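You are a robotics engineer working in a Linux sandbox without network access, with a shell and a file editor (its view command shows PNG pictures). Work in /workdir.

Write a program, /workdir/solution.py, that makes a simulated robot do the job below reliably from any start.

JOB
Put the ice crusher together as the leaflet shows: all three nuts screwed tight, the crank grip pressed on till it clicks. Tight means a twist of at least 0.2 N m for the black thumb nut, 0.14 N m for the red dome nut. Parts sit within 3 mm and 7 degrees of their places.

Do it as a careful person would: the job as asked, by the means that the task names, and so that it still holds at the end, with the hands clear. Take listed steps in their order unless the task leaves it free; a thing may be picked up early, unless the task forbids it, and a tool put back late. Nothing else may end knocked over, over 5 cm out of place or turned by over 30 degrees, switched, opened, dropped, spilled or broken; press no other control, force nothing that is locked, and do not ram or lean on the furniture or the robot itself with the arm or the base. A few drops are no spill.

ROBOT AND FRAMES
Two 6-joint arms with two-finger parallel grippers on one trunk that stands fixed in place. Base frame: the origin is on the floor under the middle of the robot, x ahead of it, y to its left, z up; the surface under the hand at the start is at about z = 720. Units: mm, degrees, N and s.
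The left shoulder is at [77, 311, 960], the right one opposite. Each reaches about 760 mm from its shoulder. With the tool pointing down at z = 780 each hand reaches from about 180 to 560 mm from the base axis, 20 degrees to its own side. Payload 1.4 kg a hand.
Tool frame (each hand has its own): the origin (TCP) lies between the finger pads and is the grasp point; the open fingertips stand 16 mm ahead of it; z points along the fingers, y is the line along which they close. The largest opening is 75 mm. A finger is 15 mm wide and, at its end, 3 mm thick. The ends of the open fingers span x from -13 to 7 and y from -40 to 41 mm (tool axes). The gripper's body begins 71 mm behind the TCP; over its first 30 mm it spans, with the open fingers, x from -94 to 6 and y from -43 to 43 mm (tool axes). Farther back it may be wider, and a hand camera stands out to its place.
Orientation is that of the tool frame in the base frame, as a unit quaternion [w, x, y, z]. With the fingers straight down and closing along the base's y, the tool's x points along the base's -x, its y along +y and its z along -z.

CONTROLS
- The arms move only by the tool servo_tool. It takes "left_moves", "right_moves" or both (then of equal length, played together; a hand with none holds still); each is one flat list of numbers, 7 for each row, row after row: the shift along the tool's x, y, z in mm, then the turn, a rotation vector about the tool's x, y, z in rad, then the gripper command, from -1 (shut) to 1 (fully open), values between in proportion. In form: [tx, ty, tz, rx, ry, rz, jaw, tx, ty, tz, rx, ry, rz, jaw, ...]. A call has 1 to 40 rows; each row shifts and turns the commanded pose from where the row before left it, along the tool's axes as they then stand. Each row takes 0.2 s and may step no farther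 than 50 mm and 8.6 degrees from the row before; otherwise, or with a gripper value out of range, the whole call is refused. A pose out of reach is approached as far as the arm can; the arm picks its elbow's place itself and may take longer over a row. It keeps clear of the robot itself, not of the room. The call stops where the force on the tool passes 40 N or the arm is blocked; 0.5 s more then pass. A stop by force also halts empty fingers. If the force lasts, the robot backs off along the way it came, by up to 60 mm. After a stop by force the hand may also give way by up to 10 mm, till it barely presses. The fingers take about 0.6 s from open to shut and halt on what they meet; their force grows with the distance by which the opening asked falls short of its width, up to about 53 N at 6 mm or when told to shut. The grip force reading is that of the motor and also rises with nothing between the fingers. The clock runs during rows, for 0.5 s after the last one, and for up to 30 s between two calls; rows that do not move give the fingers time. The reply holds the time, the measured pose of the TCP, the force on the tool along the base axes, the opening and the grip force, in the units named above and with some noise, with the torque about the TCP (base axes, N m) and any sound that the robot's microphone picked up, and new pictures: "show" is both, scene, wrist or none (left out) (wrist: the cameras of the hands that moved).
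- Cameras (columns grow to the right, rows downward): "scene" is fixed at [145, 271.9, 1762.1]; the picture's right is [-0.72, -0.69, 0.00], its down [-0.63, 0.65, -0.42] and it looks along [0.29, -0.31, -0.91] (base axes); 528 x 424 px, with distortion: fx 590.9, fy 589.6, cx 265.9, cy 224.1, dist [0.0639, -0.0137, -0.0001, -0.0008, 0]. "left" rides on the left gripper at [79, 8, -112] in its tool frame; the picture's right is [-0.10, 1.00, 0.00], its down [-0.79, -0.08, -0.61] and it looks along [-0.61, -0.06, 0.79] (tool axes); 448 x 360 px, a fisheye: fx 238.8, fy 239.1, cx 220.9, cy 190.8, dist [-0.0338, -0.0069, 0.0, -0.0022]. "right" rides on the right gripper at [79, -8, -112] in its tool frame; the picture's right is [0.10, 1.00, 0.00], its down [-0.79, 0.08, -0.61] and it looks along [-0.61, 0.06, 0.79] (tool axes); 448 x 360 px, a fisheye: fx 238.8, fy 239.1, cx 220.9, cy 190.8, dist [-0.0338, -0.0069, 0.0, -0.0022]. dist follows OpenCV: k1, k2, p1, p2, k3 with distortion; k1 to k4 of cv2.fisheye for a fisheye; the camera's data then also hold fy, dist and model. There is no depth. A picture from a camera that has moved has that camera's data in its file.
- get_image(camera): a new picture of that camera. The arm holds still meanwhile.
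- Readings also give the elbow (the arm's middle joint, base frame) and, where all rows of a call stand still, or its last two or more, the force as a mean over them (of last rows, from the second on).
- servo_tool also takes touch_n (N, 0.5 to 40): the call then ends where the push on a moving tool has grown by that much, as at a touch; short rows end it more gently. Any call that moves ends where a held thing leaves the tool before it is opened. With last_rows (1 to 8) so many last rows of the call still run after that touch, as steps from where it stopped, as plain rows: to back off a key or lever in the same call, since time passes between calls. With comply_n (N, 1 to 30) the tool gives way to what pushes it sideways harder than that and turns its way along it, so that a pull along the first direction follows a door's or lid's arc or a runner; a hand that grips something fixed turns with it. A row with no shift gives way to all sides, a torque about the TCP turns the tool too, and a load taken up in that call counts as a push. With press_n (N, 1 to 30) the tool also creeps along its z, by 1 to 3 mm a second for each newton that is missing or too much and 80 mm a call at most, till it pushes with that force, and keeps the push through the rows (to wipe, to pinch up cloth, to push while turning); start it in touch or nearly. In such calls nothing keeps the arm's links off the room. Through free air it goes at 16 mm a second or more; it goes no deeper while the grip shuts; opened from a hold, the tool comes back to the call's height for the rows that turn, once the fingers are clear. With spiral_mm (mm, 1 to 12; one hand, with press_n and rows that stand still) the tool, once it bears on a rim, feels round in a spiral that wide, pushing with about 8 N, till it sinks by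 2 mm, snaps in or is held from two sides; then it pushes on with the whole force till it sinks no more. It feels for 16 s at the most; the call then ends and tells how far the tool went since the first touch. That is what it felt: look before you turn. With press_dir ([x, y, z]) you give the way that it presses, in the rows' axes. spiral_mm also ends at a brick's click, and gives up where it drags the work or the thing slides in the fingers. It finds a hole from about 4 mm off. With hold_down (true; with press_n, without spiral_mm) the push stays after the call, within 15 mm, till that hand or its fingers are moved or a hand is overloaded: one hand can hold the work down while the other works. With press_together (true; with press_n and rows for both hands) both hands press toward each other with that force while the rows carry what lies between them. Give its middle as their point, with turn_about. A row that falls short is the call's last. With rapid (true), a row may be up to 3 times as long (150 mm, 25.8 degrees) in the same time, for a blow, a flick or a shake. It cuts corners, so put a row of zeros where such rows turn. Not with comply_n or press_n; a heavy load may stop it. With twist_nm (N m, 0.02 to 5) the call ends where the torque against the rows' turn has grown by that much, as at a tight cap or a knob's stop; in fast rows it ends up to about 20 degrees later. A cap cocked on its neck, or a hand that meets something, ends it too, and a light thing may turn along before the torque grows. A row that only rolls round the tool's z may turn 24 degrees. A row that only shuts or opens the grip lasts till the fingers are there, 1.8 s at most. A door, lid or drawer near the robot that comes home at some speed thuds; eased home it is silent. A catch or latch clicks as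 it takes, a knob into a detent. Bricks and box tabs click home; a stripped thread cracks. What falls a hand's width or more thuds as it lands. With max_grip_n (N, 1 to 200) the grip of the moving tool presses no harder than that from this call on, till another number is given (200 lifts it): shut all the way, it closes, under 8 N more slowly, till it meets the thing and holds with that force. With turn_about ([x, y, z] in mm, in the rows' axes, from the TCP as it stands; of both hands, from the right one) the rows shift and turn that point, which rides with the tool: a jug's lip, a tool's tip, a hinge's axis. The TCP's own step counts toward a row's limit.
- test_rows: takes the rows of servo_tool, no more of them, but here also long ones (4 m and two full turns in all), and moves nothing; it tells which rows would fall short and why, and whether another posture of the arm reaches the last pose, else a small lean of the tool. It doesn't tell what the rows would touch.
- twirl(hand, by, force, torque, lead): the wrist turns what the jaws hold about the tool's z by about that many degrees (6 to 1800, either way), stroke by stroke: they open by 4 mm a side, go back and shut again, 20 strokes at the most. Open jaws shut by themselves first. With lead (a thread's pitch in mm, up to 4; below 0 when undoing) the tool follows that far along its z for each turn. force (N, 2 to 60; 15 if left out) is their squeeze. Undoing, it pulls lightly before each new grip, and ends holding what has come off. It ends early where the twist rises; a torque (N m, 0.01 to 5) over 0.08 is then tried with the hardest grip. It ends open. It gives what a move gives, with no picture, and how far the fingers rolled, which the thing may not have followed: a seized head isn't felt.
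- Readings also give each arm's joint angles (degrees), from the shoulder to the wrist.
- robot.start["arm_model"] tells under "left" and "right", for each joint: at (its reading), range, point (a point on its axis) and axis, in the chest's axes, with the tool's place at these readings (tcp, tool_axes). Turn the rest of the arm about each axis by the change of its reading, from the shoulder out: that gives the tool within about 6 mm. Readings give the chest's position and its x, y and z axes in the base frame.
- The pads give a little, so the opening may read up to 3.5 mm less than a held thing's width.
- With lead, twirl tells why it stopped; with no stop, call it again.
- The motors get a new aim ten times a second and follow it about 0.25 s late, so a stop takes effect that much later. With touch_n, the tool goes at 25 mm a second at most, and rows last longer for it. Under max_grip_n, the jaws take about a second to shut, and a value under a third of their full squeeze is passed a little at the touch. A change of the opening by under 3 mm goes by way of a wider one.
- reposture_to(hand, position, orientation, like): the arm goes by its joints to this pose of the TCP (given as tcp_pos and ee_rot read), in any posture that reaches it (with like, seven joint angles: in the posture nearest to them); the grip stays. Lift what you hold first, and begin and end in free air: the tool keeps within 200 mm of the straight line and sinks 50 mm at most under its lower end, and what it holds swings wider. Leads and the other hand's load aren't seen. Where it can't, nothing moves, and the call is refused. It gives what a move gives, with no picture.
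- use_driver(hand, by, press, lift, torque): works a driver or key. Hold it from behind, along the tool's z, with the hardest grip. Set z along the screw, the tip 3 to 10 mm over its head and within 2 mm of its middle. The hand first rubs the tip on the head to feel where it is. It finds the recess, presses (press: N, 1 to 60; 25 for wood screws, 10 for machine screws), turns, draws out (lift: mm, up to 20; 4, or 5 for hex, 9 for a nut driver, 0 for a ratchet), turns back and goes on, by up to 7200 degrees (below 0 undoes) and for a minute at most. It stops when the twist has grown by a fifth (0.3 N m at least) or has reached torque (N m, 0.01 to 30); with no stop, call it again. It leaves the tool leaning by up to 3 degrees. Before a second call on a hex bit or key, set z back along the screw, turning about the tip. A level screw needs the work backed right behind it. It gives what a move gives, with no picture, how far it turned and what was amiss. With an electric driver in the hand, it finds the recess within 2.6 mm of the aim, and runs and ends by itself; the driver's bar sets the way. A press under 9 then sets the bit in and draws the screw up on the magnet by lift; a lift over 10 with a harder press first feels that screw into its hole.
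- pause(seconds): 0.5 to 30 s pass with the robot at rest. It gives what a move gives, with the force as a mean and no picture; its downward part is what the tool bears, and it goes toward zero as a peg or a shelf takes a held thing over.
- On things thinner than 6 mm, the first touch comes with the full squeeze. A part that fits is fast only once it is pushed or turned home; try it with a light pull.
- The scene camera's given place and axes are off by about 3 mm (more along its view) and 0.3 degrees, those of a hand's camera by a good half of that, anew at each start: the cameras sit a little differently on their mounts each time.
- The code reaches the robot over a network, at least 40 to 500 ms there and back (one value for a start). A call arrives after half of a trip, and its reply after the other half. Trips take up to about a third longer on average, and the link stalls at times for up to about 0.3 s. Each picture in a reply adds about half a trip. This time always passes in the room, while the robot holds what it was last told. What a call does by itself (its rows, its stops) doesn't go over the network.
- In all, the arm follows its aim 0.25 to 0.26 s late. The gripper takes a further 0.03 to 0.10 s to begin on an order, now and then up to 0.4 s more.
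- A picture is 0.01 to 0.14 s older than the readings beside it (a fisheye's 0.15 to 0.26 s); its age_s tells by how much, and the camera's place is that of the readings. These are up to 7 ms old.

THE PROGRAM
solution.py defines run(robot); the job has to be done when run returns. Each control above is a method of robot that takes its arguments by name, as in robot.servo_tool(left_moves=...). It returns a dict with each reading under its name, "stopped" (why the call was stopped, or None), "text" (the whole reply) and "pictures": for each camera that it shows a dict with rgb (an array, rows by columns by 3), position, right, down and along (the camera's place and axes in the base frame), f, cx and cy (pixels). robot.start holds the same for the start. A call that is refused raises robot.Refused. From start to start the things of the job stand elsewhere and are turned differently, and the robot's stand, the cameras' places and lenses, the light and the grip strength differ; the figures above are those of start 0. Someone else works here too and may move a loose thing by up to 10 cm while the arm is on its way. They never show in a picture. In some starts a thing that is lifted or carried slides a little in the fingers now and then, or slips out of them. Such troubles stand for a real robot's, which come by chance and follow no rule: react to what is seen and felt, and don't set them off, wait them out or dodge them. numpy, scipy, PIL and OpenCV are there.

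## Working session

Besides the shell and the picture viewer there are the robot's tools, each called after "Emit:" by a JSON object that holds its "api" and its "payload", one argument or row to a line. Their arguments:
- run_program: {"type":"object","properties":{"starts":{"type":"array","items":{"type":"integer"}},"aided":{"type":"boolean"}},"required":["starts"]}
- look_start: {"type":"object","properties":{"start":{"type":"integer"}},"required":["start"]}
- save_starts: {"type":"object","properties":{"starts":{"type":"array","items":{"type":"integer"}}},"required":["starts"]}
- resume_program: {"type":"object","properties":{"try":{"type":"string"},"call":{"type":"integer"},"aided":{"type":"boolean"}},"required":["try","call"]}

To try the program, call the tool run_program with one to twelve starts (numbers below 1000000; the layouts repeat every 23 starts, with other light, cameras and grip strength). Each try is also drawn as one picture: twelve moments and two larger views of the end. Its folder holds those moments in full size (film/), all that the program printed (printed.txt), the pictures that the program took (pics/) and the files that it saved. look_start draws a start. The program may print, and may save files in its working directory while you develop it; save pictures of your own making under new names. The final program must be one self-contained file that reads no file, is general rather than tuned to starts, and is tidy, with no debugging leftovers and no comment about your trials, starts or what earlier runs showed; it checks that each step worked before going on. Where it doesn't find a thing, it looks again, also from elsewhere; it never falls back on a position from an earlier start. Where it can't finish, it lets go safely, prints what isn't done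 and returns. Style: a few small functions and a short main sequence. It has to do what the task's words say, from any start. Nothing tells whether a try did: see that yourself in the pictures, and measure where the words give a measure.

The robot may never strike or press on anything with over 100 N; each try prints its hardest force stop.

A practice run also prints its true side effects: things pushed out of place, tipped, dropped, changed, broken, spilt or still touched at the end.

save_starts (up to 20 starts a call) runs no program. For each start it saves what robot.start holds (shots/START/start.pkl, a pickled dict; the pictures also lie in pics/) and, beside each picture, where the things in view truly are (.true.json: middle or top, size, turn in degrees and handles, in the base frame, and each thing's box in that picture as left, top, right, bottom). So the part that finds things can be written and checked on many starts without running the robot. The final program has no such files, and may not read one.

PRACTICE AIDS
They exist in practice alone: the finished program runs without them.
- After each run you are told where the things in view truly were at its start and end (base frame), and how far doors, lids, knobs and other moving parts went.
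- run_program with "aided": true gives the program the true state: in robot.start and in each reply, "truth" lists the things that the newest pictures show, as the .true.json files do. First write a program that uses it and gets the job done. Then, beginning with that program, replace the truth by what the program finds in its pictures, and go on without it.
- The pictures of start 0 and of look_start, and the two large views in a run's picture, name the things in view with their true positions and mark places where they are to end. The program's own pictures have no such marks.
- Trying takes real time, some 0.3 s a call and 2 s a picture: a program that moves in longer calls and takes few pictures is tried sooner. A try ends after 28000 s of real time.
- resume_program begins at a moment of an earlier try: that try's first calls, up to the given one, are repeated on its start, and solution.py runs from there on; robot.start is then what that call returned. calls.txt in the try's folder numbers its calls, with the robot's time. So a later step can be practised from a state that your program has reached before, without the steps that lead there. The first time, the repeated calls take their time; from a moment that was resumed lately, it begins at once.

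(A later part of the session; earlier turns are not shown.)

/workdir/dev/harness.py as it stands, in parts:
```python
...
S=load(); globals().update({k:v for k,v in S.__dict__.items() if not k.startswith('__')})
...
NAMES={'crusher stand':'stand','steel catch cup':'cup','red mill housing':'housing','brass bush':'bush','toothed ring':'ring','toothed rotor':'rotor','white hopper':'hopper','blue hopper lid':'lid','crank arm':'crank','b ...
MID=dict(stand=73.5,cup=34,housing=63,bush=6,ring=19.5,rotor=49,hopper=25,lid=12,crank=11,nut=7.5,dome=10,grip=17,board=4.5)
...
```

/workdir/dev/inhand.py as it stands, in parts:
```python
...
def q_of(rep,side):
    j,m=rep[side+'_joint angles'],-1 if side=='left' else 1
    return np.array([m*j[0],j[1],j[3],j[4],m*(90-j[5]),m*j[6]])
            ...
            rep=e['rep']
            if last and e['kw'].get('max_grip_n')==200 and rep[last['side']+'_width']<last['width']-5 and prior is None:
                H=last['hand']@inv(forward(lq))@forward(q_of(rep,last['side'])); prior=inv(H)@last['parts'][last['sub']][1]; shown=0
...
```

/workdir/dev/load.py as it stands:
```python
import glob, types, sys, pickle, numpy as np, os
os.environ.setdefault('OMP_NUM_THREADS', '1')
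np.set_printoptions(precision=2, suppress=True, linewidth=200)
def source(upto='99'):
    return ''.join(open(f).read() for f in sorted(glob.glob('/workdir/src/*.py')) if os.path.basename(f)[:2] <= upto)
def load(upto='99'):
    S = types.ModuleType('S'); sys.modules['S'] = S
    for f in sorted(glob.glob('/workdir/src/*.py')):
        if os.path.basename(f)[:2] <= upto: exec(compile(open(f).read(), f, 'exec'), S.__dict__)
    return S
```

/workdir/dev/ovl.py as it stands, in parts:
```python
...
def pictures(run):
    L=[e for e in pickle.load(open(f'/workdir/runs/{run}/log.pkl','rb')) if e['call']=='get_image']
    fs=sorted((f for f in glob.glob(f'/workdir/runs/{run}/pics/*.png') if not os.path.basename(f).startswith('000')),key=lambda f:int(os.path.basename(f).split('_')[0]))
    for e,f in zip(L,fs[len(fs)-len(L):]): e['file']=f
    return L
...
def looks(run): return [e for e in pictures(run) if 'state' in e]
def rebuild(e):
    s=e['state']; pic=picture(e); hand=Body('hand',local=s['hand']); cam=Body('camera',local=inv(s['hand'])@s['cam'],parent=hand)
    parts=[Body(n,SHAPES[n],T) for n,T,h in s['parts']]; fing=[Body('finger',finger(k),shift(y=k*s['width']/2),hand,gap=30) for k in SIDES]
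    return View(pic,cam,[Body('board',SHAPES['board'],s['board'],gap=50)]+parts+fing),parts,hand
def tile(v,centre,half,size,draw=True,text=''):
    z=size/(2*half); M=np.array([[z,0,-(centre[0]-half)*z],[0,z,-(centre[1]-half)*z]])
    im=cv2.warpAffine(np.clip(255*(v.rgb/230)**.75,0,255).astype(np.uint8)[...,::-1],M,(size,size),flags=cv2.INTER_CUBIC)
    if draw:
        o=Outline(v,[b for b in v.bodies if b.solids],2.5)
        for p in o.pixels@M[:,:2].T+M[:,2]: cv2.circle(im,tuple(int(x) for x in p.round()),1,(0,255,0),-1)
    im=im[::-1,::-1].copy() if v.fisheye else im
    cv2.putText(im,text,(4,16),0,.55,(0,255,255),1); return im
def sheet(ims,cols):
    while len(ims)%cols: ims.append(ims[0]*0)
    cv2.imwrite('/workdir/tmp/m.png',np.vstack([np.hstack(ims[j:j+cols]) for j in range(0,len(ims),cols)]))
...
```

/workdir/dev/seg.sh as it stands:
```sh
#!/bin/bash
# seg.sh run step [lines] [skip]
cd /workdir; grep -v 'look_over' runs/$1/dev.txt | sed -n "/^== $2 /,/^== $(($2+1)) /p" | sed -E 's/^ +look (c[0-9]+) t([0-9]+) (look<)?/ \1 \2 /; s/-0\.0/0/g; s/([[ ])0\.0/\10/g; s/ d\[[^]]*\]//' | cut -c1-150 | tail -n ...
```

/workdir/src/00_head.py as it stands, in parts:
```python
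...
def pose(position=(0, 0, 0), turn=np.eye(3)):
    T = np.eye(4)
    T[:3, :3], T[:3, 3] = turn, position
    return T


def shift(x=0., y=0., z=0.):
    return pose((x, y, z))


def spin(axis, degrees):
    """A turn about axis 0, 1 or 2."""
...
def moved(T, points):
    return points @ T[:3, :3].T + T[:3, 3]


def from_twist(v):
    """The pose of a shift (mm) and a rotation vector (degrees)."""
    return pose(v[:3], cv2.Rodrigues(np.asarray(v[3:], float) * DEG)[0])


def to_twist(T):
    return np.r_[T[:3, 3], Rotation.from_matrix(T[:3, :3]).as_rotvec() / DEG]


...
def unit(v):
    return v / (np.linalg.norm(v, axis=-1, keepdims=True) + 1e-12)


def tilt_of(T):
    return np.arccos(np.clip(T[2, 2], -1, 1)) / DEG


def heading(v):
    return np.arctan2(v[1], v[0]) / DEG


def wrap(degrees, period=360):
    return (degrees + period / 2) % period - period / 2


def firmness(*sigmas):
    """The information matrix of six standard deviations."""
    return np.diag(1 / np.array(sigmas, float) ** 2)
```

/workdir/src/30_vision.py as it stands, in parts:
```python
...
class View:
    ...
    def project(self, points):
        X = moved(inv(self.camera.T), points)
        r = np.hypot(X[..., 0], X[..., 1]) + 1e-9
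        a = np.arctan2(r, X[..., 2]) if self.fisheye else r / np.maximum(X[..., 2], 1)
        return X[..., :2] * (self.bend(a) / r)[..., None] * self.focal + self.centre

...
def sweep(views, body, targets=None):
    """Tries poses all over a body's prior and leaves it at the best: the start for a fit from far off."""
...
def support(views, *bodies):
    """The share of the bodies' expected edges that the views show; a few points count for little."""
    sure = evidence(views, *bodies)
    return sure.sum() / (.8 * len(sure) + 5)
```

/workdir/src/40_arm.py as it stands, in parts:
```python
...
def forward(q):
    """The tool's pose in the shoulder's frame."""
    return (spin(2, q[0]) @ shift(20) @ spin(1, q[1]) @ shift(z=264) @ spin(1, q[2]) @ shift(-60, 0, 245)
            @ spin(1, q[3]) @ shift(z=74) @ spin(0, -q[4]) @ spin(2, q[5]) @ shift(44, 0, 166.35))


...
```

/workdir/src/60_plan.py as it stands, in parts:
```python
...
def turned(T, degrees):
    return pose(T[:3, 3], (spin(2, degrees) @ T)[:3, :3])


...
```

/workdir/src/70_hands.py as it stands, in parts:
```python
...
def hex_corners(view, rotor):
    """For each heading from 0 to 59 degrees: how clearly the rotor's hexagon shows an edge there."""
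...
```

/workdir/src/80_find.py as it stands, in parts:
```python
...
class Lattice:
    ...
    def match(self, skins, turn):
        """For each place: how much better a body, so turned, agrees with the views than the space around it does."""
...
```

```bash
cd /workdir; ls runs | tr '\n' ' '; python3 dev/inhand.py 01 020 021 022 023 024 2>&1 | cut -c1-130 | tail -40; python3 - <<'E'
import pickle
L=pickle.load(open('/workdir/runs/028_start26/log.pkl','rb'))
e=[e for e in L if e['call']=='get_image'][40]
print(e['rep']['truth'][:2])
E
```

```text
003_start0 004_start0 005_start0 006_start0 006_start1 007_start0 008_start0 009_start0 010_start0 011_start0 012_start23 013_start23 014_start23 015_start23 016_start23 017_start23 018_start23 019_start23 020_start23 021_start23 022_start23 023_start23 024_start23 025_start11 025_start14 025_start16 025_start17 025_start19 025_start22 025_start25 025_start38 025_start4 025_start5 025_start6 025_start8 026_start23 027_start23 028_start23 028_start24 028_start26 028_start27 028_start28 028_start31 /010_start0
/011_start0
012_start23
013_start23
014_start23
015_start23
016_start23
017_start23
018_start23
019_start23
020_start23
Traceback (most recent call last):
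  File "/workdir/dev/inhand.py", line 12, in <module>
    L=pickle.load(open(run+'/log.pkl','rb')); last=None; prior=None; shown=0; rep=None; print(run[-11:])
                  ~~~~^^^^^^^^^^^^^^^^^^^^^
FileNotFoundError: [Errno 2] No such file or directory: '/workdir/runs/021_start23/log.pkl'
[{'name': 'crusher stand', 'centre': [457.0, -366.0, 803.0], 'size': [200.0, 120.0, 147.0], 'yaw': -135.0, 'tilt': 0, 'foot_top_z': [729.0, 876.0]}, {'name': 'steel catch cup', 'centre': [456.0, -366.0, 779.0], 'size': [58.0, 57.0, 68.0], 'yaw': -168.0, 'tilt': 0, 'foot_top_z': [745.0, 813.0]}]
```

```bash
cd /workdir; for r in 007 008 009 010 011; do ls runs/${r}_start0 | tr '\n' ' '; echo; done; python3 - <<'E'
import pickle,sys
sys.path.insert(0,'/workdir/dev')
from harness import *
from scipy.spatial.transform import Rotation as R
for run in ('009_start0','010_start0','011_start0'):
    try: L=pickle.load(open(f'/workdir/runs/{run}/log.pkl','rb'))
    except Exception as ex: print(ex); continue
    rep=None; last={}
    for e in L:
        if e['call']!='get_image': rep=e['rep']; continue
        if rep is None: continue
        for side in ('left','right'):
            if rep[side+'_grip_force']<15: last.pop(side,None); continue
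            H=pose(rep[side+'_tcp_pos'],R.from_quat(np.roll(rep[side+'_ee_rot'],-1)).as_matrix())
            ts=[t for t in e['rep'].get('truth') or [] if t['name'] in NAMES and t['name'] not in('crusher stand','crusher parts board')]
            t=min(ts,key=lambda t:np.linalg.norm(t['centre']-H[:3,3]),default=None)
            if t and np.linalg.norm(t['centre']-H[:3,3])<70: print(run[:3],e.get('n'),side[0],NAMES[t['name']],moved(inv(H),np.array(t['centre'])).round(0),'tilt',t['tilt'],'pitch %.0f'%(180-tilt_of(H)),'z %.0f'%H[2,3])
E
```

```text
calls.txt dev.txt film film.png log.pkl pics printed.txt solution.py 
calls.txt ck_cal.pkl ck_cup.pkl ck_housing_over.pkl dev.txt film film.png log.pkl ov pics printed.txt solution.py 
calls.txt dev.txt film film.png log.pkl ov pics printed.txt solution.py 
calls.txt dev.txt film film.png log.pkl ov pics printed.txt solution.py 
calls.txt dev.txt film film.png log.pkl ov pics printed.txt solution.py 
009 None l housing [10. -2. 12.] tilt 17 pitch 37 z 911
009 None l housing [12. -1.  8.] tilt 24 pitch 40 z 900
010 None l housing [ 7. -3. 18.] tilt 1 pitch 31 z 937
010 None l housing [ 6. -3. 17.] tilt 1 pitch 31 z 935
010 None l housing [ 6. -3. 17.] tilt 1 pitch 31 z 935
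010 None l housing [ 6. -3. 16.] tilt 1 pitch 31 z 935
010 None l housing [ 5. -4. 17.] tilt 1 pitch 31 z 935
010 None l housing [ 5. -3. 17.] tilt 1 pitch 31 z 935
010 None l housing [ 5. -3. 17.] tilt 1 pitch 31 z 935
011 None l housing [ 7. -3. 18.] tilt 1 pitch 31 z 937
011 None l housing [ 6. -3. 18.] tilt 1 pitch 31 z 938
011 None l housing [ 6. -3. 18.] tilt 1 pitch 31 z 940
011 None l housing [ 6. -3. 18.] tilt 2 pitch 30 z 924
011 None l housing [ 7. -3. 19.] tilt 1 pitch 31 z 938
011 None l housing [ 7. -2. 18.] tilt 1 pitch 31 z 937
011 None l housing [ 7. -3. 18.] tilt 1 pitch 31 z 937
011 None l housing [ 6. -3. 18.] tilt 2 pitch 30 z 924
011 None l housing [ 7. -3. 18.] tilt 2 pitch 30 z 938
011 None l housing [ 7. -3. 19.] tilt 1 pitch 31 z 938
011 None l housing [ 7. -3. 18.] tilt 1 pitch 31 z 938
011 None l housing [ 7. -2. 18.] tilt 2 pitch 30 z 924
```

```bash
cd /workdir; cat > dev/inhand2.py <<'E'
"""in-hand estimator variants on logged pictures: stores loose fits and their information"""
import sys,pickle,glob; sys.path.insert(0,'/workdir/dev')
from ovl import *
def q_of(rep,side):
    j,m=rep[side+'_joint angles'],-1 if side=='left' else 1
    return np.array([m*j[0],j[1],j[3],j[4],m*(90-j[5]),m*j[6]])
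def tr(e,name,c):
    ts=[t for t in e['rep'].get('truth') or [] if NAMES.get(t['name'])==name]
    return min(ts,key=lambda t:np.linalg.norm(t['centre']-c)) if ts else None
out=[]
for run in sys.argv[2:]:
    files={e['n']:e['file'] for e in pictures(run)}
    L=pickle.load(open(f'/workdir/runs/{run}/log.pkl','rb')); last=None; prior=None; rep=None
    for e in L:
        if e['call']!='get_image':
            rep=e['rep']
            if last and e['kw'].get('max_grip_n')==200 and rep[last['side']+'_width']<last['width']-5 and prior is None:
                H=last['hand']@inv(forward(lq))@forward(q_of(rep,last['side'])); prior=inv(H)@last['parts'][last['sub']][1]; ep=[]
            continue
        s=e.get('state')
        if not s or s['sub'] is None: continue
        name,T,held=s['parts'][s['sub']]
        if not held: last,lq,prior=s,q_of(rep,s['side']),None; continue
        if prior is None or len(ep)>=5: continue
        if not ep:
            prior[1,3]=(inv(s['hand'])@T)[1,3]; out.append(dict(run=run,name=name,prior=prior,looks=ep))
        e['file']=files[e['n']]; v,parts,hand=rebuild(e); p=parts[s['sub']]
        p.put(prior,hand,firmness(1.5,1.5,1.5,1,1,6 if name=='crank' else 3)); sweep([v],p,[p]); Hh=fit([v],[p],[p],(4,2))
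        mid=np.array([31.5*(name=='crank'),0,MID[name]]); t=tr(e,name,moved(T,mid)); st=[x for x in s['parts'] if x[0]=='stand'][0][1]; sc=moved(st,np.array([0,0,73.5])); ts=tr(e,'stand',sc); true=None
        if t and ts and s['who'].startswith('look<'):
            W=shift(*sc[:2])@spin(2,wrap(heading(st[:2,0])-ts['yaw'],180))@shift(*-np.array(ts['centre'][:2])); true=moved(W,np.array(t['centre'])),t['yaw']+heading(W[:2,0]),t['tilt']
        ep.append(dict(n=s['n'],who=s['who'],hand=s['hand'],cam=s['cam'],fit=p.local,H=Hh,info=p.info,true=true,old=inv(s['hand'])@T,sup=support([v],p)))
pickle.dump(out,open(sys.argv[1],'wb'))
E
time (python3 dev/inhand2.py tmp/ih1.pkl 028_start24 028_start26 028_start27 & python3 dev/inhand2.py tmp/ih2.pkl 028_start23 028_start28 028_start31; wait)
cat > dev/inhand3.py <<'E'
import sys,pickle; sys.path.insert(0,'/workdir/dev')
from harness import *
E=sum([pickle.load(open(f'/workdir/tmp/ih{k}.pkl','rb')) for k in (1,2)],[])
def errs(f):
    R=collections.defaultdict(list)
    for ep in E:
        name=ep['name']; mid=np.array([31.5*(name=='crank'),0,MID[name]]); es=[]
        for l in ep['looks']:
            if l['true'] is None or 'approach' in l['who']: continue
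            T=l['hand']@f(ep,l); P=l['hand']@ep['prior']; Rt=turned(P,wrap(l['true'][1]-heading(P[:2,0]),180))[:3,:3]
            foot=l['true'][0]-Rt@mid; d=T[:3,3]-foot; out=unit((T[:3,3]-l['cam'][:3,3])*[1,1,0]); es.append([d@out,d@np.cross(UP,out),d[2]])
        if es and abs(np.array(es)).max()<30: R[name].append(np.mean(es,0))
    return R
def temper(k,sig):
    def f(ep,l):
        d=to_twist(inv(ep['prior'])@l['fit']); b=(l['H']+l['info'])@d
        return ep['prior']@from_twist(np.linalg.solve(l['H']/k+firmness(*sig[:5],6 if ep['name']=='crank' else 3),b/k))
    return f
def show(tag,f,full=0):
    R=errs(f); A=np.vstack([v for k,v in R.items() if k!='crank'])
    print('%-14s'%tag,'rms',np.sqrt((A**2).mean(0)).round(2),'max',abs(A).max(0).round(1),' '.join('%s %.1f'%(k[:4],np.sqrt((np.array(v)[:,0]**2).mean())) for k,v in R.items()))
    if full:
        for k,v in R.items(): print('  ',k,'mean',np.mean(v,0).round(1),'radial',np.array(v)[:,0].round(1),'lat',np.array(v)[:,1].round(1))
show('old',lambda ep,l:l['old']); show('prior',lambda ep,l:ep['prior']); show('loose',lambda ep,l:l['fit'])
for k in (10,30,100,300):
    for t in (.3,1): show('k%d t%.1f'%(k,t),temper(k,[1.5,1.5,1.5,t,t]))
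show('best',temper(30,[1.5,1.5,1.5,.3,.3]),1)
E
python3 dev/inhand3.py
```

```text
old            rms [1.79 0.86 1.08] max [4.1 2.6 3.9] cup 0.9 hous 1.8 bush 2.4 ring 1.3 roto 2.5 hopp 1.0 nut 2.2 lid 1.6 cran 4.0 dome 1.1 grip 1.4
prior          rms [1.7  0.99 1.1 ] max [5.  3.4 2.9] cup 1.3 hous 1.0 bush 2.3 ring 1.3 roto 3.1 hopp 1.2 nut 1.8 lid 0.7 cran 2.7 dome 1.5 grip 1.2
loose          rms [1.46 0.83 0.99] max [5.  2.6 1.9] cup 0.7 hous 1.7 bush 2.2 ring 0.9 roto 1.8 hopp 1.0 nut 1.6 lid 1.1 cran 2.9 dome 1.2 grip 1.1
k10 t0.3       rms [1.43 0.81 0.95] max [4.8 2.7 2.1] cup 1.1 hous 1.2 bush 2.2 ring 0.9 roto 2.2 hopp 0.8 nut 1.5 lid 0.5 cran 2.8 dome 1.2 grip 1.2
k10 t1.0       rms [1.44 0.84 0.95] max [4.8 2.7 2.1] cup 1.0 hous 1.3 bush 2.2 ring 0.9 roto 2.2 hopp 1.0 nut 1.5 lid 0.6 cran 2.7 dome 1.2 grip 1.2
k30 t0.3       rms [1.51 0.83 0.94] max [4.8 2.8 2.2] cup 1.1 hous 1.1 bush 2.2 ring 1.0 roto 2.6 hopp 0.8 nut 1.6 lid 0.4 cran 2.7 dome 1.3 grip 1.2
k30 t1.0       rms [1.51 0.85 0.93] max [4.8 2.8 2.2] cup 1.1 hous 1.0 bush 2.2 ring 1.0 roto 2.6 hopp 0.9 nut 1.6 lid 0.4 cran 2.7 dome 1.3 grip 1.2
k100 t0.3      rms [1.59 0.87 0.95] max [4.9 2.9 2.2] cup 1.1 hous 0.9 bush 2.3 ring 1.1 roto 2.9 hopp 0.9 nut 1.6 lid 0.4 cran 2.7 dome 1.4 grip 1.2
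k100 t1.0      rms [1.59 0.88 0.94] max [4.9 3.  2.2] cup 1.1 hous 0.9 bush 2.3 ring 1.1 roto 2.9 hopp 1.0 nut 1.6 lid 0.4 cran 2.7 dome 1.4 grip 1.2
k300 t0.3      rms [1.64 0.92 0.99] max [5.  3.1 2.5] cup 1.2 hous 0.9 bush 2.3 ring 1.2 roto 3.0 hopp 1.0 nut 1.7 lid 0.5 cran 2.7 dome 1.4 grip 1.2
k300 t1.0      rms [1.64 0.92 0.99] max [5.  3.1 2.5] cup 1.2 hous 0.9 bush 2.3 ring 1.2 roto 3.0 hopp 1.0 nut 1.7 lid 0.5 cran 2.7 dome 1.4 grip 1.2
best           rms [1.51 0.83 0.94] max [4.8 2.8 2.2] cup 1.1 hous 1.1 bush 2.2 ring 1.0 roto 2.6 hopp 0.8 nut 1.6 lid 0.4 cran 2.7 dome 1.3 grip 1.2
   cup mean [-1.  -0.   0.3] radial [-1.7 -0.6 -0.5 -1.1 -0.9 -1.4] lat [-0.2  0.7 -0.4 -0.6  0.1  0.1]
   housing mean [ 0.7  0.1 -0.3] radial [ 0.8  0.6  0.7 -0.2  0.1  0.1  2.5] lat [-0.4  0.9  0.1  0.2 -0.   0.1 -0.2]
   bush mean [ 1.  -0.3  0.7] radial [ 1.3 -1.3 -0.6  2.6  0.7 -0.7  4.8] lat [-0.6  0.3 -0.2 -0.6  0.4 -0.  -1.4]
   ring mean [-0.6  0.5  0.7] radial [-0.2 -1.8 -1.   0.1 -1.2  0.5] lat [ 0.6  0.3  0.4 -0.1  1.2  0.4]
   rotor mean [1.5 1.  0.7] radial [-0.4  2.9  2.9 -2.1  2.7  3.1] lat [ 0.4  2.2  2.8  0.8  1.8 -1.8]
   hopper mean [ 0.4 -0.   0.8] radial [ 0.3 -0.4  0.2  0.4  1.7] lat [-0.1  0.   0.2  0.3 -0.6]
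   nut mean [-0.2 -0.2 -0.3] radial [-0.5 -2.9  1.1 -1.5  0.1 -0.2 -1.4 -0.3  0.8  3. ] lat [ 0.4  0.3 -0.6  0.  -0.8 -0.1  0.8  0.6 -1.  -1.1]
   lid mean [ 0.4 -0.4  0.6] radial [0.3 0.4 0.4 0.1 0.6] lat [-0.2 -1.8  0.   0.1 -0.1]
   crank mean [-1.6  0.2  1.2] radial [ 1.4 -0.3 -4.2 -6.  -1.8 -1.4 -1.2  0.8 -1.9] lat [-0.5  0.5 -0.9  0.1  1.1  0.2 -0.   1.1  0.4]
   dome mean [-0.2 -0.1  0.5] radial [ 0.5  1.2 -0.9  0.4 -2.4] lat [-1.3  0.3  0.4  1.1 -1.1]
   grip mean [ 0.5 -0.3  0.4] radial [ 2.2  0.9 -0.8 -0.1] lat [-0.3 -0.1  0.4 -1.2]
real	0m28.073s
user	0m53.275s
sys	0m0.878s
```

```bash
cd /workdir; cat > dev/t_hex.py <<'E'
import sys; sys.path.insert(0,'/workdir/dev')
from ovl import *
ims=[]
for run in ('028_start24','028_start27','028_start28','028_start31'):
    L=[e for e in looks(run) if e['state']['sub'] is not None and e['state']['parts'][e['state']['sub']][0]=='crank']
    for i,e in enumerate(L):
        s=e['state']
        if s['who']=='look<approach' or 'check_seat' in s['who']:
            out=[]
            for f in (e,L[min(i+1,len(L)-1)]):
                v,parts,hand=rebuild(f); r=[p for p in parts if p.name=='rotor'][0]; c=S.hex_corners(v,r); T={NAMES.get(t['name']):t for t in f['rep']['truth']}
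                out.append('%4.0f (%3.0f/%3.0f)'%(wrap(c.argmax()-T['rotor']['yaw'],60),c.max(),np.median(c)))
            print(run[-2:],s['n'],s['who'],'pitch %.0f'%(180-tilt_of(s['hand'])),*out,'crank-rotor %.0f'%wrap(T['crank']['yaw']-T['rotor']['yaw'],60),'rotor',T['rotor']['yaw'])
            if 'approach' in s['who'] and len(ims)<8:
                v,parts,hand=rebuild(e); r=[p for p in parts if p.name=='rotor'][0]
                ims.append(tile(v,v.project(moved(r.T,np.array([0,0,110.]))),55,375,0,'%s %d'%(run[-2:],s['n'])))
sheet(ims,4)
E
python3 dev/t_hex.py
```

```text
24 990 look<approach pitch 30   10 (  4/  2)  -27 ( 14/  5) crank-rotor 7 rotor 86.0
24 1038 check_seat<release pitch 32   17 ( 25/  8)   17 ( 25/  8) crank-rotor 0 rotor 89.0
27 786 look<approach pitch 33  -30 ( 17/  5)   -8 ( 13/  5) crank-rotor 6 rotor -154.0
27 1204 look<approach pitch 43  -28 (  8/  2)  -30 ( 14/  3) crank-rotor 11 rotor -155.0
27 1253 check_seat<release pitch 41   -9 (  8/  6)   27 (  9/  5) crank-rotor 0 rotor -154.0
27 1256 check_seat<release pitch 41   27 (  9/  5)   27 (  9/  5) crank-rotor 0 rotor -154.0
28 724 look<approach pitch 43   28 (  8/  3)  -27 ( 26/  4) crank-rotor 21 rotor -112.0
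28 1011 look<approach pitch 44   24 ( 17/  3)   27 ( 37/  3) crank-rotor 23 rotor -113.0
28 1266 look<approach pitch 54   27 ( 34/  3)  -30 ( 45/  2) crank-rotor 22 rotor -113.0
28 1557 look<approach pitch 42  -29 (  9/  2)   25 ( 37/  3) crank-rotor 29 rotor -115.0
28 1832 look<approach pitch 41   27 ( 21/  2)   25 ( 40/  3) crank-rotor 23 rotor -115.0
28 1897 check_seat<release pitch 41  -20 (  5/  3)  -20 (  5/  3) crank-rotor 1 rotor -93.0
31 767 look<approach pitch 40  -28 ( 16/  3)  -29 ( 25/  7) crank-rotor -21 rotor -168.0
31 979 check_seat<release pitch 40    8 (125/ 47)    8 (125/ 47) crank-rotor 0 rotor 178.0
```

View /workdir/tmp/m.png

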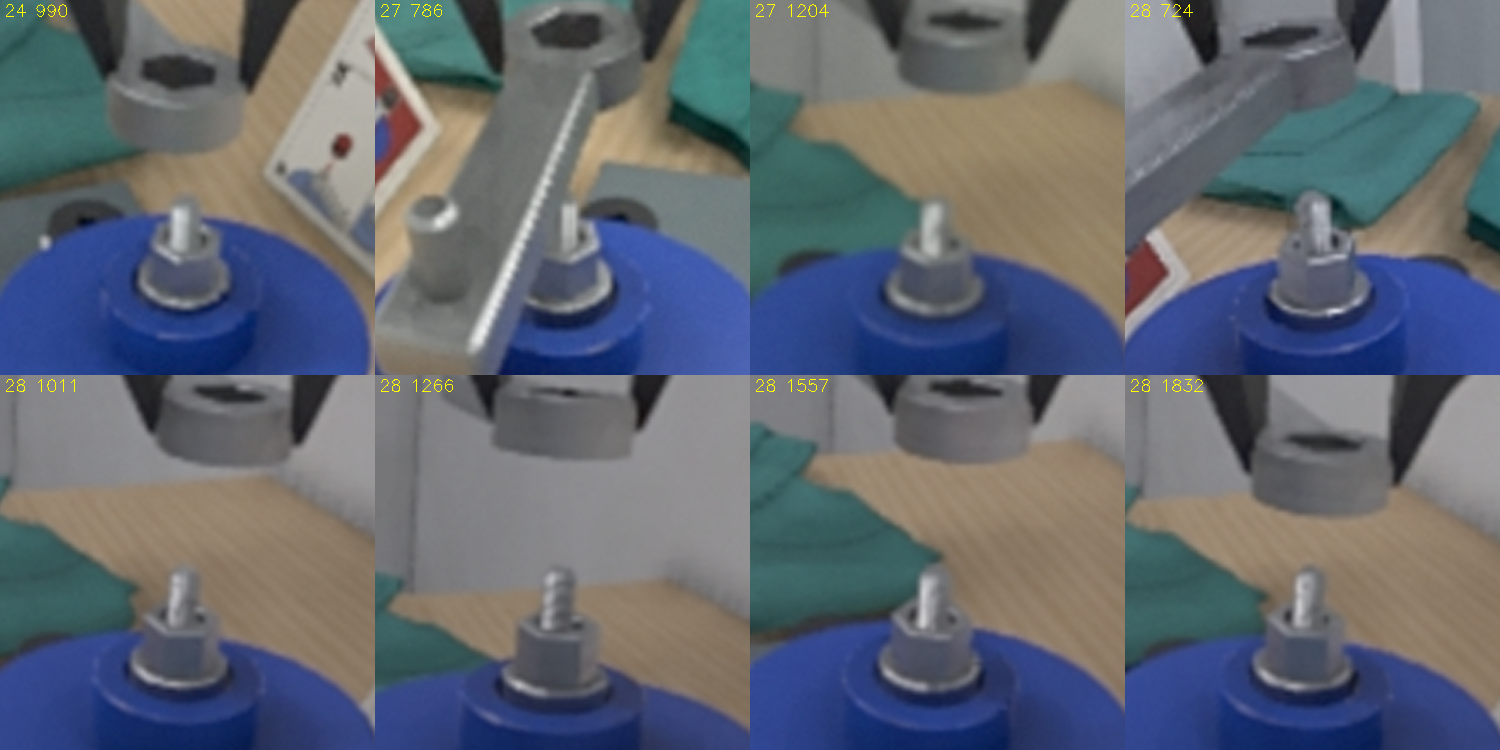

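```bash
cd /workdir; for s in 24 27 28 31; do echo "# $s"; bash dev/seg.sh 028_start$s 9 2000 | grep -E 'take|glance . crank|approach|  q|width' | cut -c1-100 | head -22; done
```

```text
# 24
 take crank c978 t2236 right pitch 30 at [302.4 -64.8 730.2] q [ 37.  29. 126.  16.  30. -85.]
 c981 2245 glance r crank sup 0.78 err[-4.3 -5.4 0.7] tilt 1/2 yaw 0
 c983 2248 glance r crank sup 0.77 err[-5.0 -4.9 0.1] tilt 1/2 yaw 0
 c987 2254 glance r crank sup 0.86 err[-3.4 -4.3 0.3] tilt 1/2 yaw -1
  width 21.0
 c990 2261 approach r crank sup 0.36 err[-1.6 -4.2 0.2] tilt 2/1 yaw -2 st 0.49[-3.4 -4.3]
  q [ 29.  36.  57.  61.  18. -30.]
# 27
 take crank c773 t2029 left pitch 30 at [307.6 38.0 729.0] q [-48.  26. 136. -16.  -1.  -4.]
 c776 2038 glance l crank sup 0.65 err[-1.6 0.3 0] tilt 0/0 yaw 0
 c779 2042 glance l crank sup 0.62 err[-0.9 0.2 0] tilt 0/0 yaw 0
 c783 2049 glance l crank sup 0.57 err[-5.1 3.8 4.1] tilt 1/3 yaw 1
  width 23.5
 c786 2057 approach l crank sup 0.39 err[-5.7 9.2 6.5] tilt 4/4 yaw 1 st 0.64[-2.2 0.7]
  q [-29.  26.  73.  52. -23.  30.]
 c1176 2783 glance l crank sup 0.67 err[-0.3 -0.2 0.3] tilt 0/1 yaw 1
 c1187 2814 glance l crank sup 0.88 err[-0.6 -1.1 0] tilt 0/0 yaw 1
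 take crank c1187 t2814 right pitch 42 at [327.5 5.5 729.0] q [ 44.  33. 132. -24.  20. -21.]
 c1192 2830 glance r crank sup 0.67 err[-0.1 -1.3 0] tilt 0/0 yaw 2
 c1197 2838 glance r crank sup 0.60 err[-0.5 -1.8 0] tilt 0/0 yaw 2
 c1201 2845 glance r crank sup 0.43 err[-0.4 -4.5 0.6] tilt 3/2 yaw 0
  width 21.2
 c1204 2856 approach r crank sup 0.27 err[-1.8 -2.4 0.7] tilt 1/2 yaw -1 st 0.34[-0.6 0.9]
  q [ 38.  27.  76.  36.  18. -16.]
# 28
 take crank c710 t1777 left pitch 42 at [332.4 -25.5 729.2] q [-62.  51.  88.  46.  44. -95.]
 c713 1785 glance l crank sup 0.62 err[-3.2 -2.6 0.7] tilt 0/4 yaw -1
 c715 1788 glance l crank sup 0.56 err[-4.8 -3.6 1.3] tilt 0/5 yaw -0
 c721 1798 glance l crank sup 0.49 err[-2.5 -3.6 2.7] tilt 1/4 yaw 1
  width 21.2
 c724 1807 approach l crank sup 0.32 err[-2.1 3.1 2.9] tilt 3/2 yaw 1 st 0.59[2.6 -5.1]
  q [-30.  29.  74.  39. -18.  27.]
 c990 2406 glance l crank sup 0.68 err[0.2 -2.3 0.2] tilt 0/1 yaw 0
 c999 2426 glance r crank sup 0.81 err[-0.6 -3.2 0] tilt 0/0 yaw 1
 take crank c999 t2426 right pitch 42 at [354.1 -26.7 729.0] q [ 39.  32. 132. -22.  20. -30.]
 c1002 2436 glance r crank sup 0.72 err[0.7 -2.6 0] tilt 0/0 yaw 1
 c1004 2438 glance r crank sup 0.67 err[1.0 -2.0 0] tilt 0/0 yaw 1
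 c1008 2445 glance r crank sup 0.43 err[-4.5 -5.9 0.8] tilt 0/1 yaw 8
  width 22.4
 c1011 2453 approach r crank sup 0.40 err[1.0 -1.8 2.5] tilt 1/1 yaw 1 st 0.45[2.4 -1.6]
  q [ 34.  26.  78.  31.  14. -21.]
 c1243 3046 glance r crank sup 0.60 err[1.2 -0.3 -0.1] tilt 0/1 yaw 1
 c1253 3075 glance r crank sup 0.79 err[0.1 -1.9 0] tilt 0/0 yaw 1
 take crank c1253 t3075 right pitch 52 at [340.6 -17.2 729.0] q [ 50.  34. 145. -54.  -6.   1.]
 c1256 3083 glance r crank sup 0.63 err[1.4 -1.2 0] tilt 0/0 yaw 1
 c1259 3088 glance r crank sup 0.53 err[3.2 -1.8 0] tilt 0/0 yaw -0
 c1263 3094 glance r crank sup 0.31 err[-1.8 -4.4 0.7] tilt 0/1 yaw 3
# 31
 take crank c753 t1792 right pitch 42 at [366.5 -52.0 729.0] q [ 54.  39. 111.  22. -42.  86.]
 c758 1810 glance r crank sup 0.63 err[1.8 -0.1 0] tilt 0/0 yaw 1
 c760 1813 glance r crank sup 0.50 err[-2.5 1.6 0] tilt 0/0 yaw 2
 c764 1819 glance r crank sup 0.34 err[2.3 -0.8 -1.1] tilt 0/1 yaw 0
  width 21.3
 c767 1829 approach r crank sup 0.47 err[2.6 5.0 0] tilt 2/3 yaw -1 st 0.59[3.3 5.0]
  q [ 16.   9.  98.  48.  35. -56.]
```

```bash
cd /workdir; bash dev/seg.sh 028_start28 9 3000 | sed -n '/c1011 /,$p' | head -48 | cut -c1-110
```

```text
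 c1011 2453 approach r crank sup 0.40 err[1.0 -1.8 2.5] tilt 1/1 yaw 1 st 0.45[2.4 -1.6]
  q [ 34.  26.  78.  31.  14. -21.]
 c1014 2458 hover r crank sup 0.39 err[1.4 -1.7 1.8] tilt 0/1 yaw 0 st 0.43[2.6 -1.1]
 c1017 2463 hover r crank sup 0.40 err[0.4 -0.6 1.3] tilt 1/1 yaw 0 st 0.47[2.5 -0.6]
   lean [-0.2 -0.6] rise -0.1
 c1022 2474 peck r crank sup 0.37 err[0.6 -0.8 1.4] tilt 1/0 yaw 0 st 0.47[1.9 -1.1]
   touch [-1.9 -2.4]
   lean [-1.0 -1.3] rise 0.4
 c1027 2484 peck r crank sup 0.39 err[1.8 -0.2 0.7] tilt 1/1 yaw 0 st 0.48[2.1 -1.0]
   zig [-1.9 -2.1] rise 0.2
   lean [0 -2.8] rise 0.3
 c1036 2509 peck r crank sup 0.40 err[1.9 -0.3 1.3] tilt 1/0 yaw -0 st 0.47[1.9 -0.7]
   zig [-1.6 -2.4] rise 0.6
 c1041 2522 hover r crank sup 0.40 err[1.8 0.3 1.4] tilt 2/1 yaw -1 st 0.46[2.1 -0.3]
   lean [-0.2 -0.1] rise -0.5
 c1048 2536 peck r crank sup 0.41 err[1.5 -0.5 1.6] tilt 2/1 yaw -0 st 0.48[1.7 -0.6]
   zig [-1.7 -1.6] rise 0.6
   lean [-1.0 -1.3] rise 0.2
 c1057 2560 peck r crank sup 0.37 err[2.6 -0.9 1.0] tilt 2/1 yaw -1 st 0.48[1.6 -0.6]
   zig [-2.8 -1.4] rise 1.0
   lean [-1.9 0.7] rise 1.1
 c1066 2584 peck r crank sup 0.38 err[2.3 -1.2 1.1] tilt 2/1 yaw -1 st 0.47[2.1 -1.3]
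   zig [-1.4 -1.5] rise 0.5
 c1074 2602 hover r crank sup 0.35 err[1.3 -1.0 2.1] tilt 1/1 yaw 0 st 0.45[2.3 -0.9]
   lean [0.3 -0.1] rise -0.1
 c1077 2608 peck r crank sup 0.43 err[1.2 -0.3 0.6] tilt 2/2 yaw 1 st 0.45[1.9 -0.6]
   zig [-0.9 -0.6] rise 0.7
   lean [-0.1 -0.4] rise 0.7
 c1084 2628 peck r crank sup 0.42 err[0.7 -0.3 0.6] tilt 2/2 yaw 1 st 0.45[2.0 -0.6]
   zig [-1.1 -1.8] rise 0.6
   lean [0 -0.5] rise 0.6
 c1093 2652 peck r crank sup 0.43 err[1.1 0 0.2] tilt 2/3 yaw 1 st 0.45[2.0 -0.4]
   zig [-0.9 -1.2] rise 1.0
 c1101 2671 hover r crank sup 0.23 err[1.3 -0.1 1.4] tilt 1/2 yaw -1 st 0.42[1.6 -0.9]
   lean [0.1 1.4] rise -0.8
 c1108 2686 peck r crank sup 0.21 err[1.4 -0.6 1.3] tilt 2/2 yaw -2 st 0.42[1.5 -1.8]
   zig [0 -1.4] rise 0.1
   lean [-0.1 -0.1] rise 0
 c1115 2706 peck r crank sup 0.24 err[2.2 -1.4 2.1] tilt 3/2 yaw -2 st 0.42[1.6 -2.0]
   zig [0.4 -1.6] rise 0.2
   lean [0.7 -0.3] rise 0.3
 c1124 2731 peck r crank sup 0.24 err[1.7 -0.7 2.0] tilt 3/2 yaw -1 st 0.41[1.6 -2.0]
   zig [0.9 -1.0] rise -0.1
 c1132 2749 hover r crank sup 0.33 err[3.9 -0.4 3.4] tilt 5/1 yaw -4 st 0.46[2.2 -0.1]
   lean [-0.7 -1.1] rise -0.1
 c1139 2766 peck r crank sup 0.32 err[3.1 -0.4 2.9] tilt 4/1 yaw -2 st 0.45[2.0 -0.4]
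   zig [-1.5 -1.9] rise 1.1
   lean [-0.1 -1.5] rise 0.9
```

```bash
cd /workdir; bash dev/seg.sh 028_start24 2 30 | cut -c1-120; bash dev/seg.sh 028_start24 8 32 | cut -c1-120; bash dev/seg.sh 028_start27 0 30 8| cut -c1-120; bash dev/seg.sh 028_start28 0 12| cut -c1-120;
```

```text
== 2 bush c110 t280 cpu 106
 take bush c110 t280 right pitch 42 at [468.9 144.1 729.0] q [48. 63. 68.  6. -2.  3.]
  ! follow c111 left hand out of reach, approached as far as the arm can: row 22 (row 22: joint 4 at its end (1 is at th
Setback: the left arm fell short.
 c117 298 glance r stand sup 0.50 err[-1.6 -5.8 -0.5] tilt 0/0
 c122 309 glance l bush sup 0.57 err[-3.4 -4.2 0] tilt 0/0
 take bush c122 t309 right pitch 42 at [468.6 144.8 729.0] q [48. 64. 68.  6. -2.  3.]
 c127 325 glance r bush sup 0.56 err[-3.0 -5.3 0] tilt 0/0
 c132 332 glance r bush sup 0.46 err[-2.7 -4.9 0] tilt 0/0
Setback: the fingers missed the bush.
 c144 351 glance r stand sup 0.48 err[-1.5 -5.9 -0.5] tilt 0/0
 c149 362 glance l bush sup 0.60 err[-3.2 -3.5 0] tilt 0/0
 take bush c149 t362 right pitch 52 at [465.8 142.6 729.0] q [ 48.  59.  84. -16.  -3.   3.]
 c154 379 glance r bush sup 0.47 err[-3.3 -4.7 0] tilt 0/0
 c159 386 glance r bush sup 0.35 err[-2.7 -4.4 0] tilt 0/0
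 c165 394 glance r bush sup 0.40 err[-3.3 -5.4 0.5] tilt 2/0
  width 18.0
 c168 400 approach r bush sup 0.49 err[-6.0 -7.2 1.8] tilt 1/5 st 0.46[-2.0 -5.7]
  q [ 32.  14. 101.  12.  -1.   2.]
 c172 405 hover r bush sup 0.53 err[-4.9 -8.5 1.8] tilt 4/1 st 0.47[-2.5 -5.6]
   lean [-1.4 0.2] rise 0.5
 c179 419 peck r bush sup 0.44 err[-4.9 -8.0 1.7] tilt 3/0 st 0.46[-3.2 -6.2]
   touch [-2.4 -1.8]
   lean [-2.6 -0.1] rise 1.0
 c187 436 peck r bush sup 0.46 err[-4.1 -7.8 1.4] tilt 3/1 st 0.46[-2.3 -6.2]
   zig [-2.5 -1.0] rise 1.5
   lean [4.1 2.7] rise -7.9
   lean [4.2 2.4] rise -22.8
 c197 460 peck r bush sup 0.41 err[-3.5 -7.6 2.0] tilt 2/4 st 0.46[-0.8 -5.8]
   lean [-0.1 -1.7] rise 1.5
== 8 lid c899 t2072 cpu 220
 take lid c899 t2072 left pitch 42 at [298.0 -193.3 729.1] q [-63.  51.  92.  -2.   1.  -2.]
 c904 2089 glance l lid sup 0.65 err[-1.2 -7.4 -0.1] tilt 0/1
 c906 2091 glance l lid sup 0.54 err[-0.8 -7.6 0.1] tilt 0/1
 c910 2098 glance l lid sup 0.41 err[0.6 -9.0 -0.7] tilt 0/1
  width 32.0
 c913 2103 approach l lid sup 0.21 err[-1.3 -7.1 0.6] tilt 2/1 st 0.48[-3.1 -6.2]
  q [-38.  35.  66.  41.   4.  -6.]
 c917 2108 hover l lid sup 0.19 err[-1.3 -7.0 0.9] tilt 2/0 st 0.48[-2.7 -6.2]
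   lean [-0.7 -0.4] rise -4.7
   lean [-0.8 0.5] rise -5.4
   zig [-4.7 3.6] rise -4.9
   zig [-4.8 3.6] rise -5.2
   zig [-5.0 3.8] rise -5.2
   lowered 22.3
 c933 2156 check_seat<release l lid sup 0.42 err[-0.8 -6.8 -0.2] tilt 4/4 st 0.46[-2.0 -5.5]
 c936 2160 check_seat<release l lid sup 0.48 err[-1.9 -6.5 0.1] tilt 4/4 st 0.47[-3.0 -5.0]
 c939 2165 check_seat<release l lid sup 0.54 err[-2.9 -5.8 -0.2] tilt 4/4 st 0.50[-3.7 -4.0]
Setback: the lid does not sit right.
 c948 2185 glance r stand sup 0.48 err[-2.6 -4.5 -0.4] tilt 0/0
 c951 2190 check_seat<recover r lid sup 0.46 err[-1.8 -4.7 -0.3] tilt 4/2 st 0.49[-3.0 -4.1]
 c954 2196 check_seat<recover r lid sup 0.53 err[-1.9 -6.1 -0.3] tilt 4/3 st 0.50[-3.4 -4.9]
 take lid c954 t2196 right pitch 42 at [480.1 -42.7 899.7] q [33. 25. 92. 23. -4.  2.]
 c957 2202 glance r lid sup 0.49 err[-1.7 -5.3 -0.9] tilt 4/3
 c960 2207 glance r lid sup 0.34 err[-2.6 -5.7 0] tilt 4/3
 c964 2214 glance r lid sup 0.31 err[-0.9 -5.6 -0.4] tilt 4/3
  width 32.5
 c967 2218 approach r lid sup 0.31 err[-0.8 -6.5 0.1] tilt 1/1 st 0.52[-2.9 -5.5]
  q [33. 21. 86. 31. -3.  2.]
 c971 2223 hover r lid sup 0.26 err[-0.7 -6.1 0.7] tilt 1/1 st 0.50[-2.8 -5.3]
   lean [1.1 0.9] rise -5.0
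   lean [0.8 1.1] rise -16.7
 c66 188 glance l lid sup 0.68 err[-1.1 -2.1 -0.2] tilt 0/0
 take crank c66 t188 left pitch 15 at [371.2 56.1 729.0] q [-39.  38. 109.  15.  -3.   6.]
 c69 198 glance l crank sup 0.69 err[-3.2 -0.1 0] tilt 0/0 yaw 1
 c71 201 glance l crank sup 0.64 err[-2.6 0.2 0] tilt 0/0 yaw 1
 c77 211 glance l crank sup 0.55 err[-5.4 2.8 7.4] tilt 0/5 yaw 1
  width 23.8
 set_down crank c77 t211 [306.6 40.4 747.3] pitch 15
 c80 216 set_down l crank sup 0.55 err[-6.7 3.0 8.7] tilt 0/8 yaw 1
 c85 225 glance l crank sup 0.69 err[-3.5 0.4 1.1] tilt 0/0 yaw 1
 drag c85 t225 [499.3 21.4] 68 to [431.0 13.2] 90
 c90 246 glance r stand sup 0.46 err[-1.3 -1.0 -0.5] tilt 0/0
 c94 252 glance r stand sup 0.46 err[-1.2 -1.3 -0.5] tilt 0/0
 c100 265 glance r stand sup 0.10 err[-31.2 10.0 -0.5] tilt 0/0
Setback: the stand is not where it should be.
 c109 285 glance l stand sup 0.13 err[-20.6 6.5 -0.5] tilt 0/0
 search stand c109 t285
 detect stand True c122 t317 [488.8 17.6 729.0] tilt 0 best 0.58
 c125 326 glance l cup sup 0.62 err[-3.4 -0.6 0] tilt 0/0
 drag c125 t326 [488.8 17.6] 63 to [431.0 13.2] 90
 c128 349 glance l stand sup 0.54 err[-3.0 -2.6 -0.5] tilt 0/0
 c130 352 glance l stand sup 0.51 err[-3.3 -2.9 -0.5] tilt 0/0
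 c138 367 glance l stand sup 0.57 err[-0.9 -0.8 -0.5] tilt 0/0
 take cup c138 t367 left pitch 15 at [279.6 192.4 729.0] q [-26.   5. 146.  12.  -2.   0.]
 c141 396 glance l cup sup 0.81 err[-3.7 -0.8 0] tilt 0/0
 c143 399 glance l cup sup 0.69 err[-3.3 -0.8 0] tilt 0/0
 c148 408 glance l cup sup 0.66 err[-4.5 -0.9 0.1] tilt 1/1
  width 56.3
 c151 416 approach l cup sup 0.48 err[-1.1 0.6 2.3] tilt 1/2 st 0.51[-0.9 0.7]
  q [-34.  41.  78.  43.   5. -26.]
 c154 420 hover l cup sup 0.41 err[-1.3 0.6 1.9] tilt 2/1 st 0.52[-0.9 1.0]
== 0 cup c44 t134 cpu 74
 take cup c44 t134 left pitch 52 at [593.5 93.0 724.9] q [-21.  54.  78.   8.   3.  -4.]
 c49 172 glance l cup sup 0.37 err[2.3 -2.5 0.3] tilt 12/12
 c53 178 glance l cup sup 0.10 err[3.6 -3.1 0.8] tilt 12/18
Setback: the cup is not where it should be.
 c62 197 glance r stand sup 0.57 err[2.6 -3.0 -0.5] tilt 0/0
 c65 203 glance r cup sup 0.38 err[2.9 -2.9 0.6] tilt 12/12
 take cup c65 t203 left pitch 42 at [593.0 93.2 725.2] q [-21.  63.  55.  32.   2.  -4.]
 c70 241 glance l cup sup 0.46 err[2.0 -2.3 0.8] tilt 12/12
 c72 244 glance l cup sup 0.37 err[2.5 -2.5 0.5] tilt 12/12
 c76 251 glance l cup sup 0.38 err[2.5 -2.2 0.1] tilt 13/13
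  width 56.4
```

```bash
cd /workdir; python3 - <<'E'
import pickle,sys,re,glob,collections
sys.path.insert(0,'/workdir/dev')
from harness import *
def show(run,a,b,side):
    for e in pickle.load(open(f'/workdir/runs/{run}/log.pkl','rb')):
        if a<=e['n']<=b and e['call']!='get_image':
            r=e['rep']; print(e['n'],e['call'][:5],e['kw'] if e['call']=='servo_tool' else '','t',r['time_s'],r[side+'_tcp_pos'],'F',r[side+'_contact_force'],'w',r[side+'_width'],r[side+'_joint angles'],r['stopped'] or '')
show('028_start27',94,99,'right'); print(); show('028_start27',130,137,'left'); print(); show('028_start24',132,137,'right')
R=collections.defaultdict(list)
for f in glob.glob('/workdir/runs/028*/dev.txt'):
    for l in open(f):
        if l.startswith('=='): name=l.split()[2]
        m=re.match(r'\s+(lean|zig) .* rise (\S+)',l)
        if m: R[name].append(float(m[2]))
for k,v in R.items(): v=np.array(v); print(k,len(v),np.sort(v[v>-12]).round(1)[::len(v)//22+1])
E
```

```text
95 servo {} t 255.3 [466.7, -45.5, 819.1] F [-0.3, -0.3, 2.7] w 44.0 [32.7, 35.8, 0.0, 98.2, 14.8, 94.9, 11.4] 
96 servo {'max_grip_n': 200} t 257.2 [466.6, -45.3, 819.0] F [-0.1, -1.1, 4.5] w 17.8 [32.7, 35.8, 0.0, 98.2, 14.8, 94.8, 11.4] 
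97 servo {} t 261.8 [447.5, -49.3, 821.5] F [8.7, 5.4, -7.2] w 17.9 [31.2, 29.8, 0.0, 109.9, 4.2, 83.5, -7.1] 
98 servo {'max_grip_n': 200} t 263.1 [432.4, -60.3, 817.8] F [3.1, 2.6, -1.3] w 33.5 [31.2, 29.0, 0.0, 110.2, 9.1, 83.2, -9.6] 
99 servo {} t 265.1 [430.5, -61.4, 844.8] F [0.8, 0.3, -3.2] w 33.5 [31.2, 25.6, 0.0, 108.0, 15.1, 83.3, -9.5] 

131 servo {} t 354.9 [523.9, 79.2, 823.9] F [0.1, 0.1, 3.4] w 44.2 [22.0, 43.5, 0.0, 83.5, 24.7, 72.2, -28.1] 
132 servo {} t 356.5 [522.9, 80.8, 818.8] F [-7.2, 3.0, 1.3] w 44.2 [21.9, 44.0, 0.0, 83.5, 24.7, 72.2, -28.1] 
133 servo {} t 358.0 [523.1, 79.6, 820.6] F [1.9, 0.5, -1.8] w 44.2 [22.0, 43.9, 0.0, 83.4, 24.8, 72.2, -28.1] 
134 servo {'max_grip_n': 200} t 359.4 [523.5, 79.4, 820.7] F [4.2, -0.5, -0.2] w 17.5 [22.1, 43.9, 0.0, 83.4, 24.8, 72.4, -28.3] 
135 servo {} t 363.6 [442.2, 110.4, 823.1] F [8.4, 7.2, 0.6] w 17.7 [26.6, 25.1, 0.0, 114.9, 7.6, 91.2, 2.6] 
136 servo {'max_grip_n': 200} t 364.9 [439.8, 104.4, 822.4] F [7.7, 1.3, -0.1] w 33.9 [27.9, 25.1, 0.0, 115.4, 6.7, 92.2, 2.6] 
137 servo {} t 366.9 [441.5, 106.6, 851.6] F [1.8, 1.0, -3.8] w 33.7 [27.7, 21.4, 0.0, 113.0, 12.4, 92.7, 2.8] 

133 servo {} t 334.3 [469.9, 151.4, 757.9] F [-7.0, -7.2, 2.7] w 45.8 [48.0, 63.0, 0.0, 68.0, 6.4, 91.8, 3.2] 
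134 servo {} t 335.7 [471.9, 153.2, 759.1] F [-2.2, -1.3, 3.4] w 45.8 [48.0, 63.0, 0.0, 68.0, 5.7, 91.7, 3.2] 
135 servo {} t 337.0 [471.5, 153.3, 758.8] F [-2.4, -2.7, 2.3] w 45.8 [48.0, 63.0, 0.0, 68.0, 5.7, 91.7, 3.2] 
136 servo {} t 338.4 [471.1, 152.2, 756.2] F [-3.9, -3.7, 2.8] w 45.8 [48.0, 63.3, 0.0, 68.0, 5.8, 91.8, 3.2] 
137 servo {'max_grip_n': 200} t 339.8 [472.6, 154.4, 758.3] F [-1.5, -1.1, 2.6] w 0.0 [48.0, 63.3, 0.0, 67.8, 5.3, 91.9, 3.3] 
cup 18 [-5.8 -5.2 -4.9 -4.8 -4.3 -3.7 -3.5 -3.3 -3.  -2.7 -2.1 -1.8 -1.6 -1.1 -1.1 -0.9 -0.3  0. ]
housing 51 [-9.5 -3.8 -2.1 -0.6  0.1  0.3  0.6  0.9  1.1  1.3  1.6  1.7  1.9  2.1  2.4  3.2]
bush 49 [-9.4 -6.1 -3.1 -0.7  0.7  0.9  1.   1.   1.1  1.1  1.2  1.5  1.7]
ring 21 [-10.5  -7.2  -5.3  -5.2  -5.1  -4.1  -3.7  -3.3  -3.   -2.7  -1.6  -1.3]
rotor 26 [-9.6 -4.5 -3.6 -3.4  0.3  0.8  1.3  1.9  2.   2.1]
hopper 25 [-11.7  -7.6  -4.1  -1.8  -1.3  -0.8  -0.2   0.2   0.7   1.8]
nut 56 [-7.  -6.2 -6.  -5.5 -3.8 -3.4 -2.6 -2.5 -1.1 -0.9 -0.6 -0.4 -0.2  0.2  0.5  0.7  0.8  0.9  1. ]
lid 14 [-6.7 -5.8 -5.8 -5.7 -5.4 -5.2 -5.2 -5.  -4.9 -4.7 -2.2]
crank 272 [-10.2  -1.3  -0.8  -0.5  -0.4  -0.2  -0.1  -0.    0.2   0.2   0.3   0.4   0.5   0.6   0.8   1.    1.1   1.5   1.8   2.4   3. ]
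dome 43 [-2.5 -2.2 -2.1 -1.7 -1.6 -1.1 -0.4 -0.1 -0.1  0.1  0.2  0.2  0.3  0.4  0.8  0.9  0.9  1.   1.4  1.6  1.6  2.1]
grip 17 [-11.5 -11.4 -10.3 -10.3  -7.5  -7.1  -4.1  -3.   -1.   -0.5  -0.1   0.    0.5   1.1   1.3   1.6   1.6]
```

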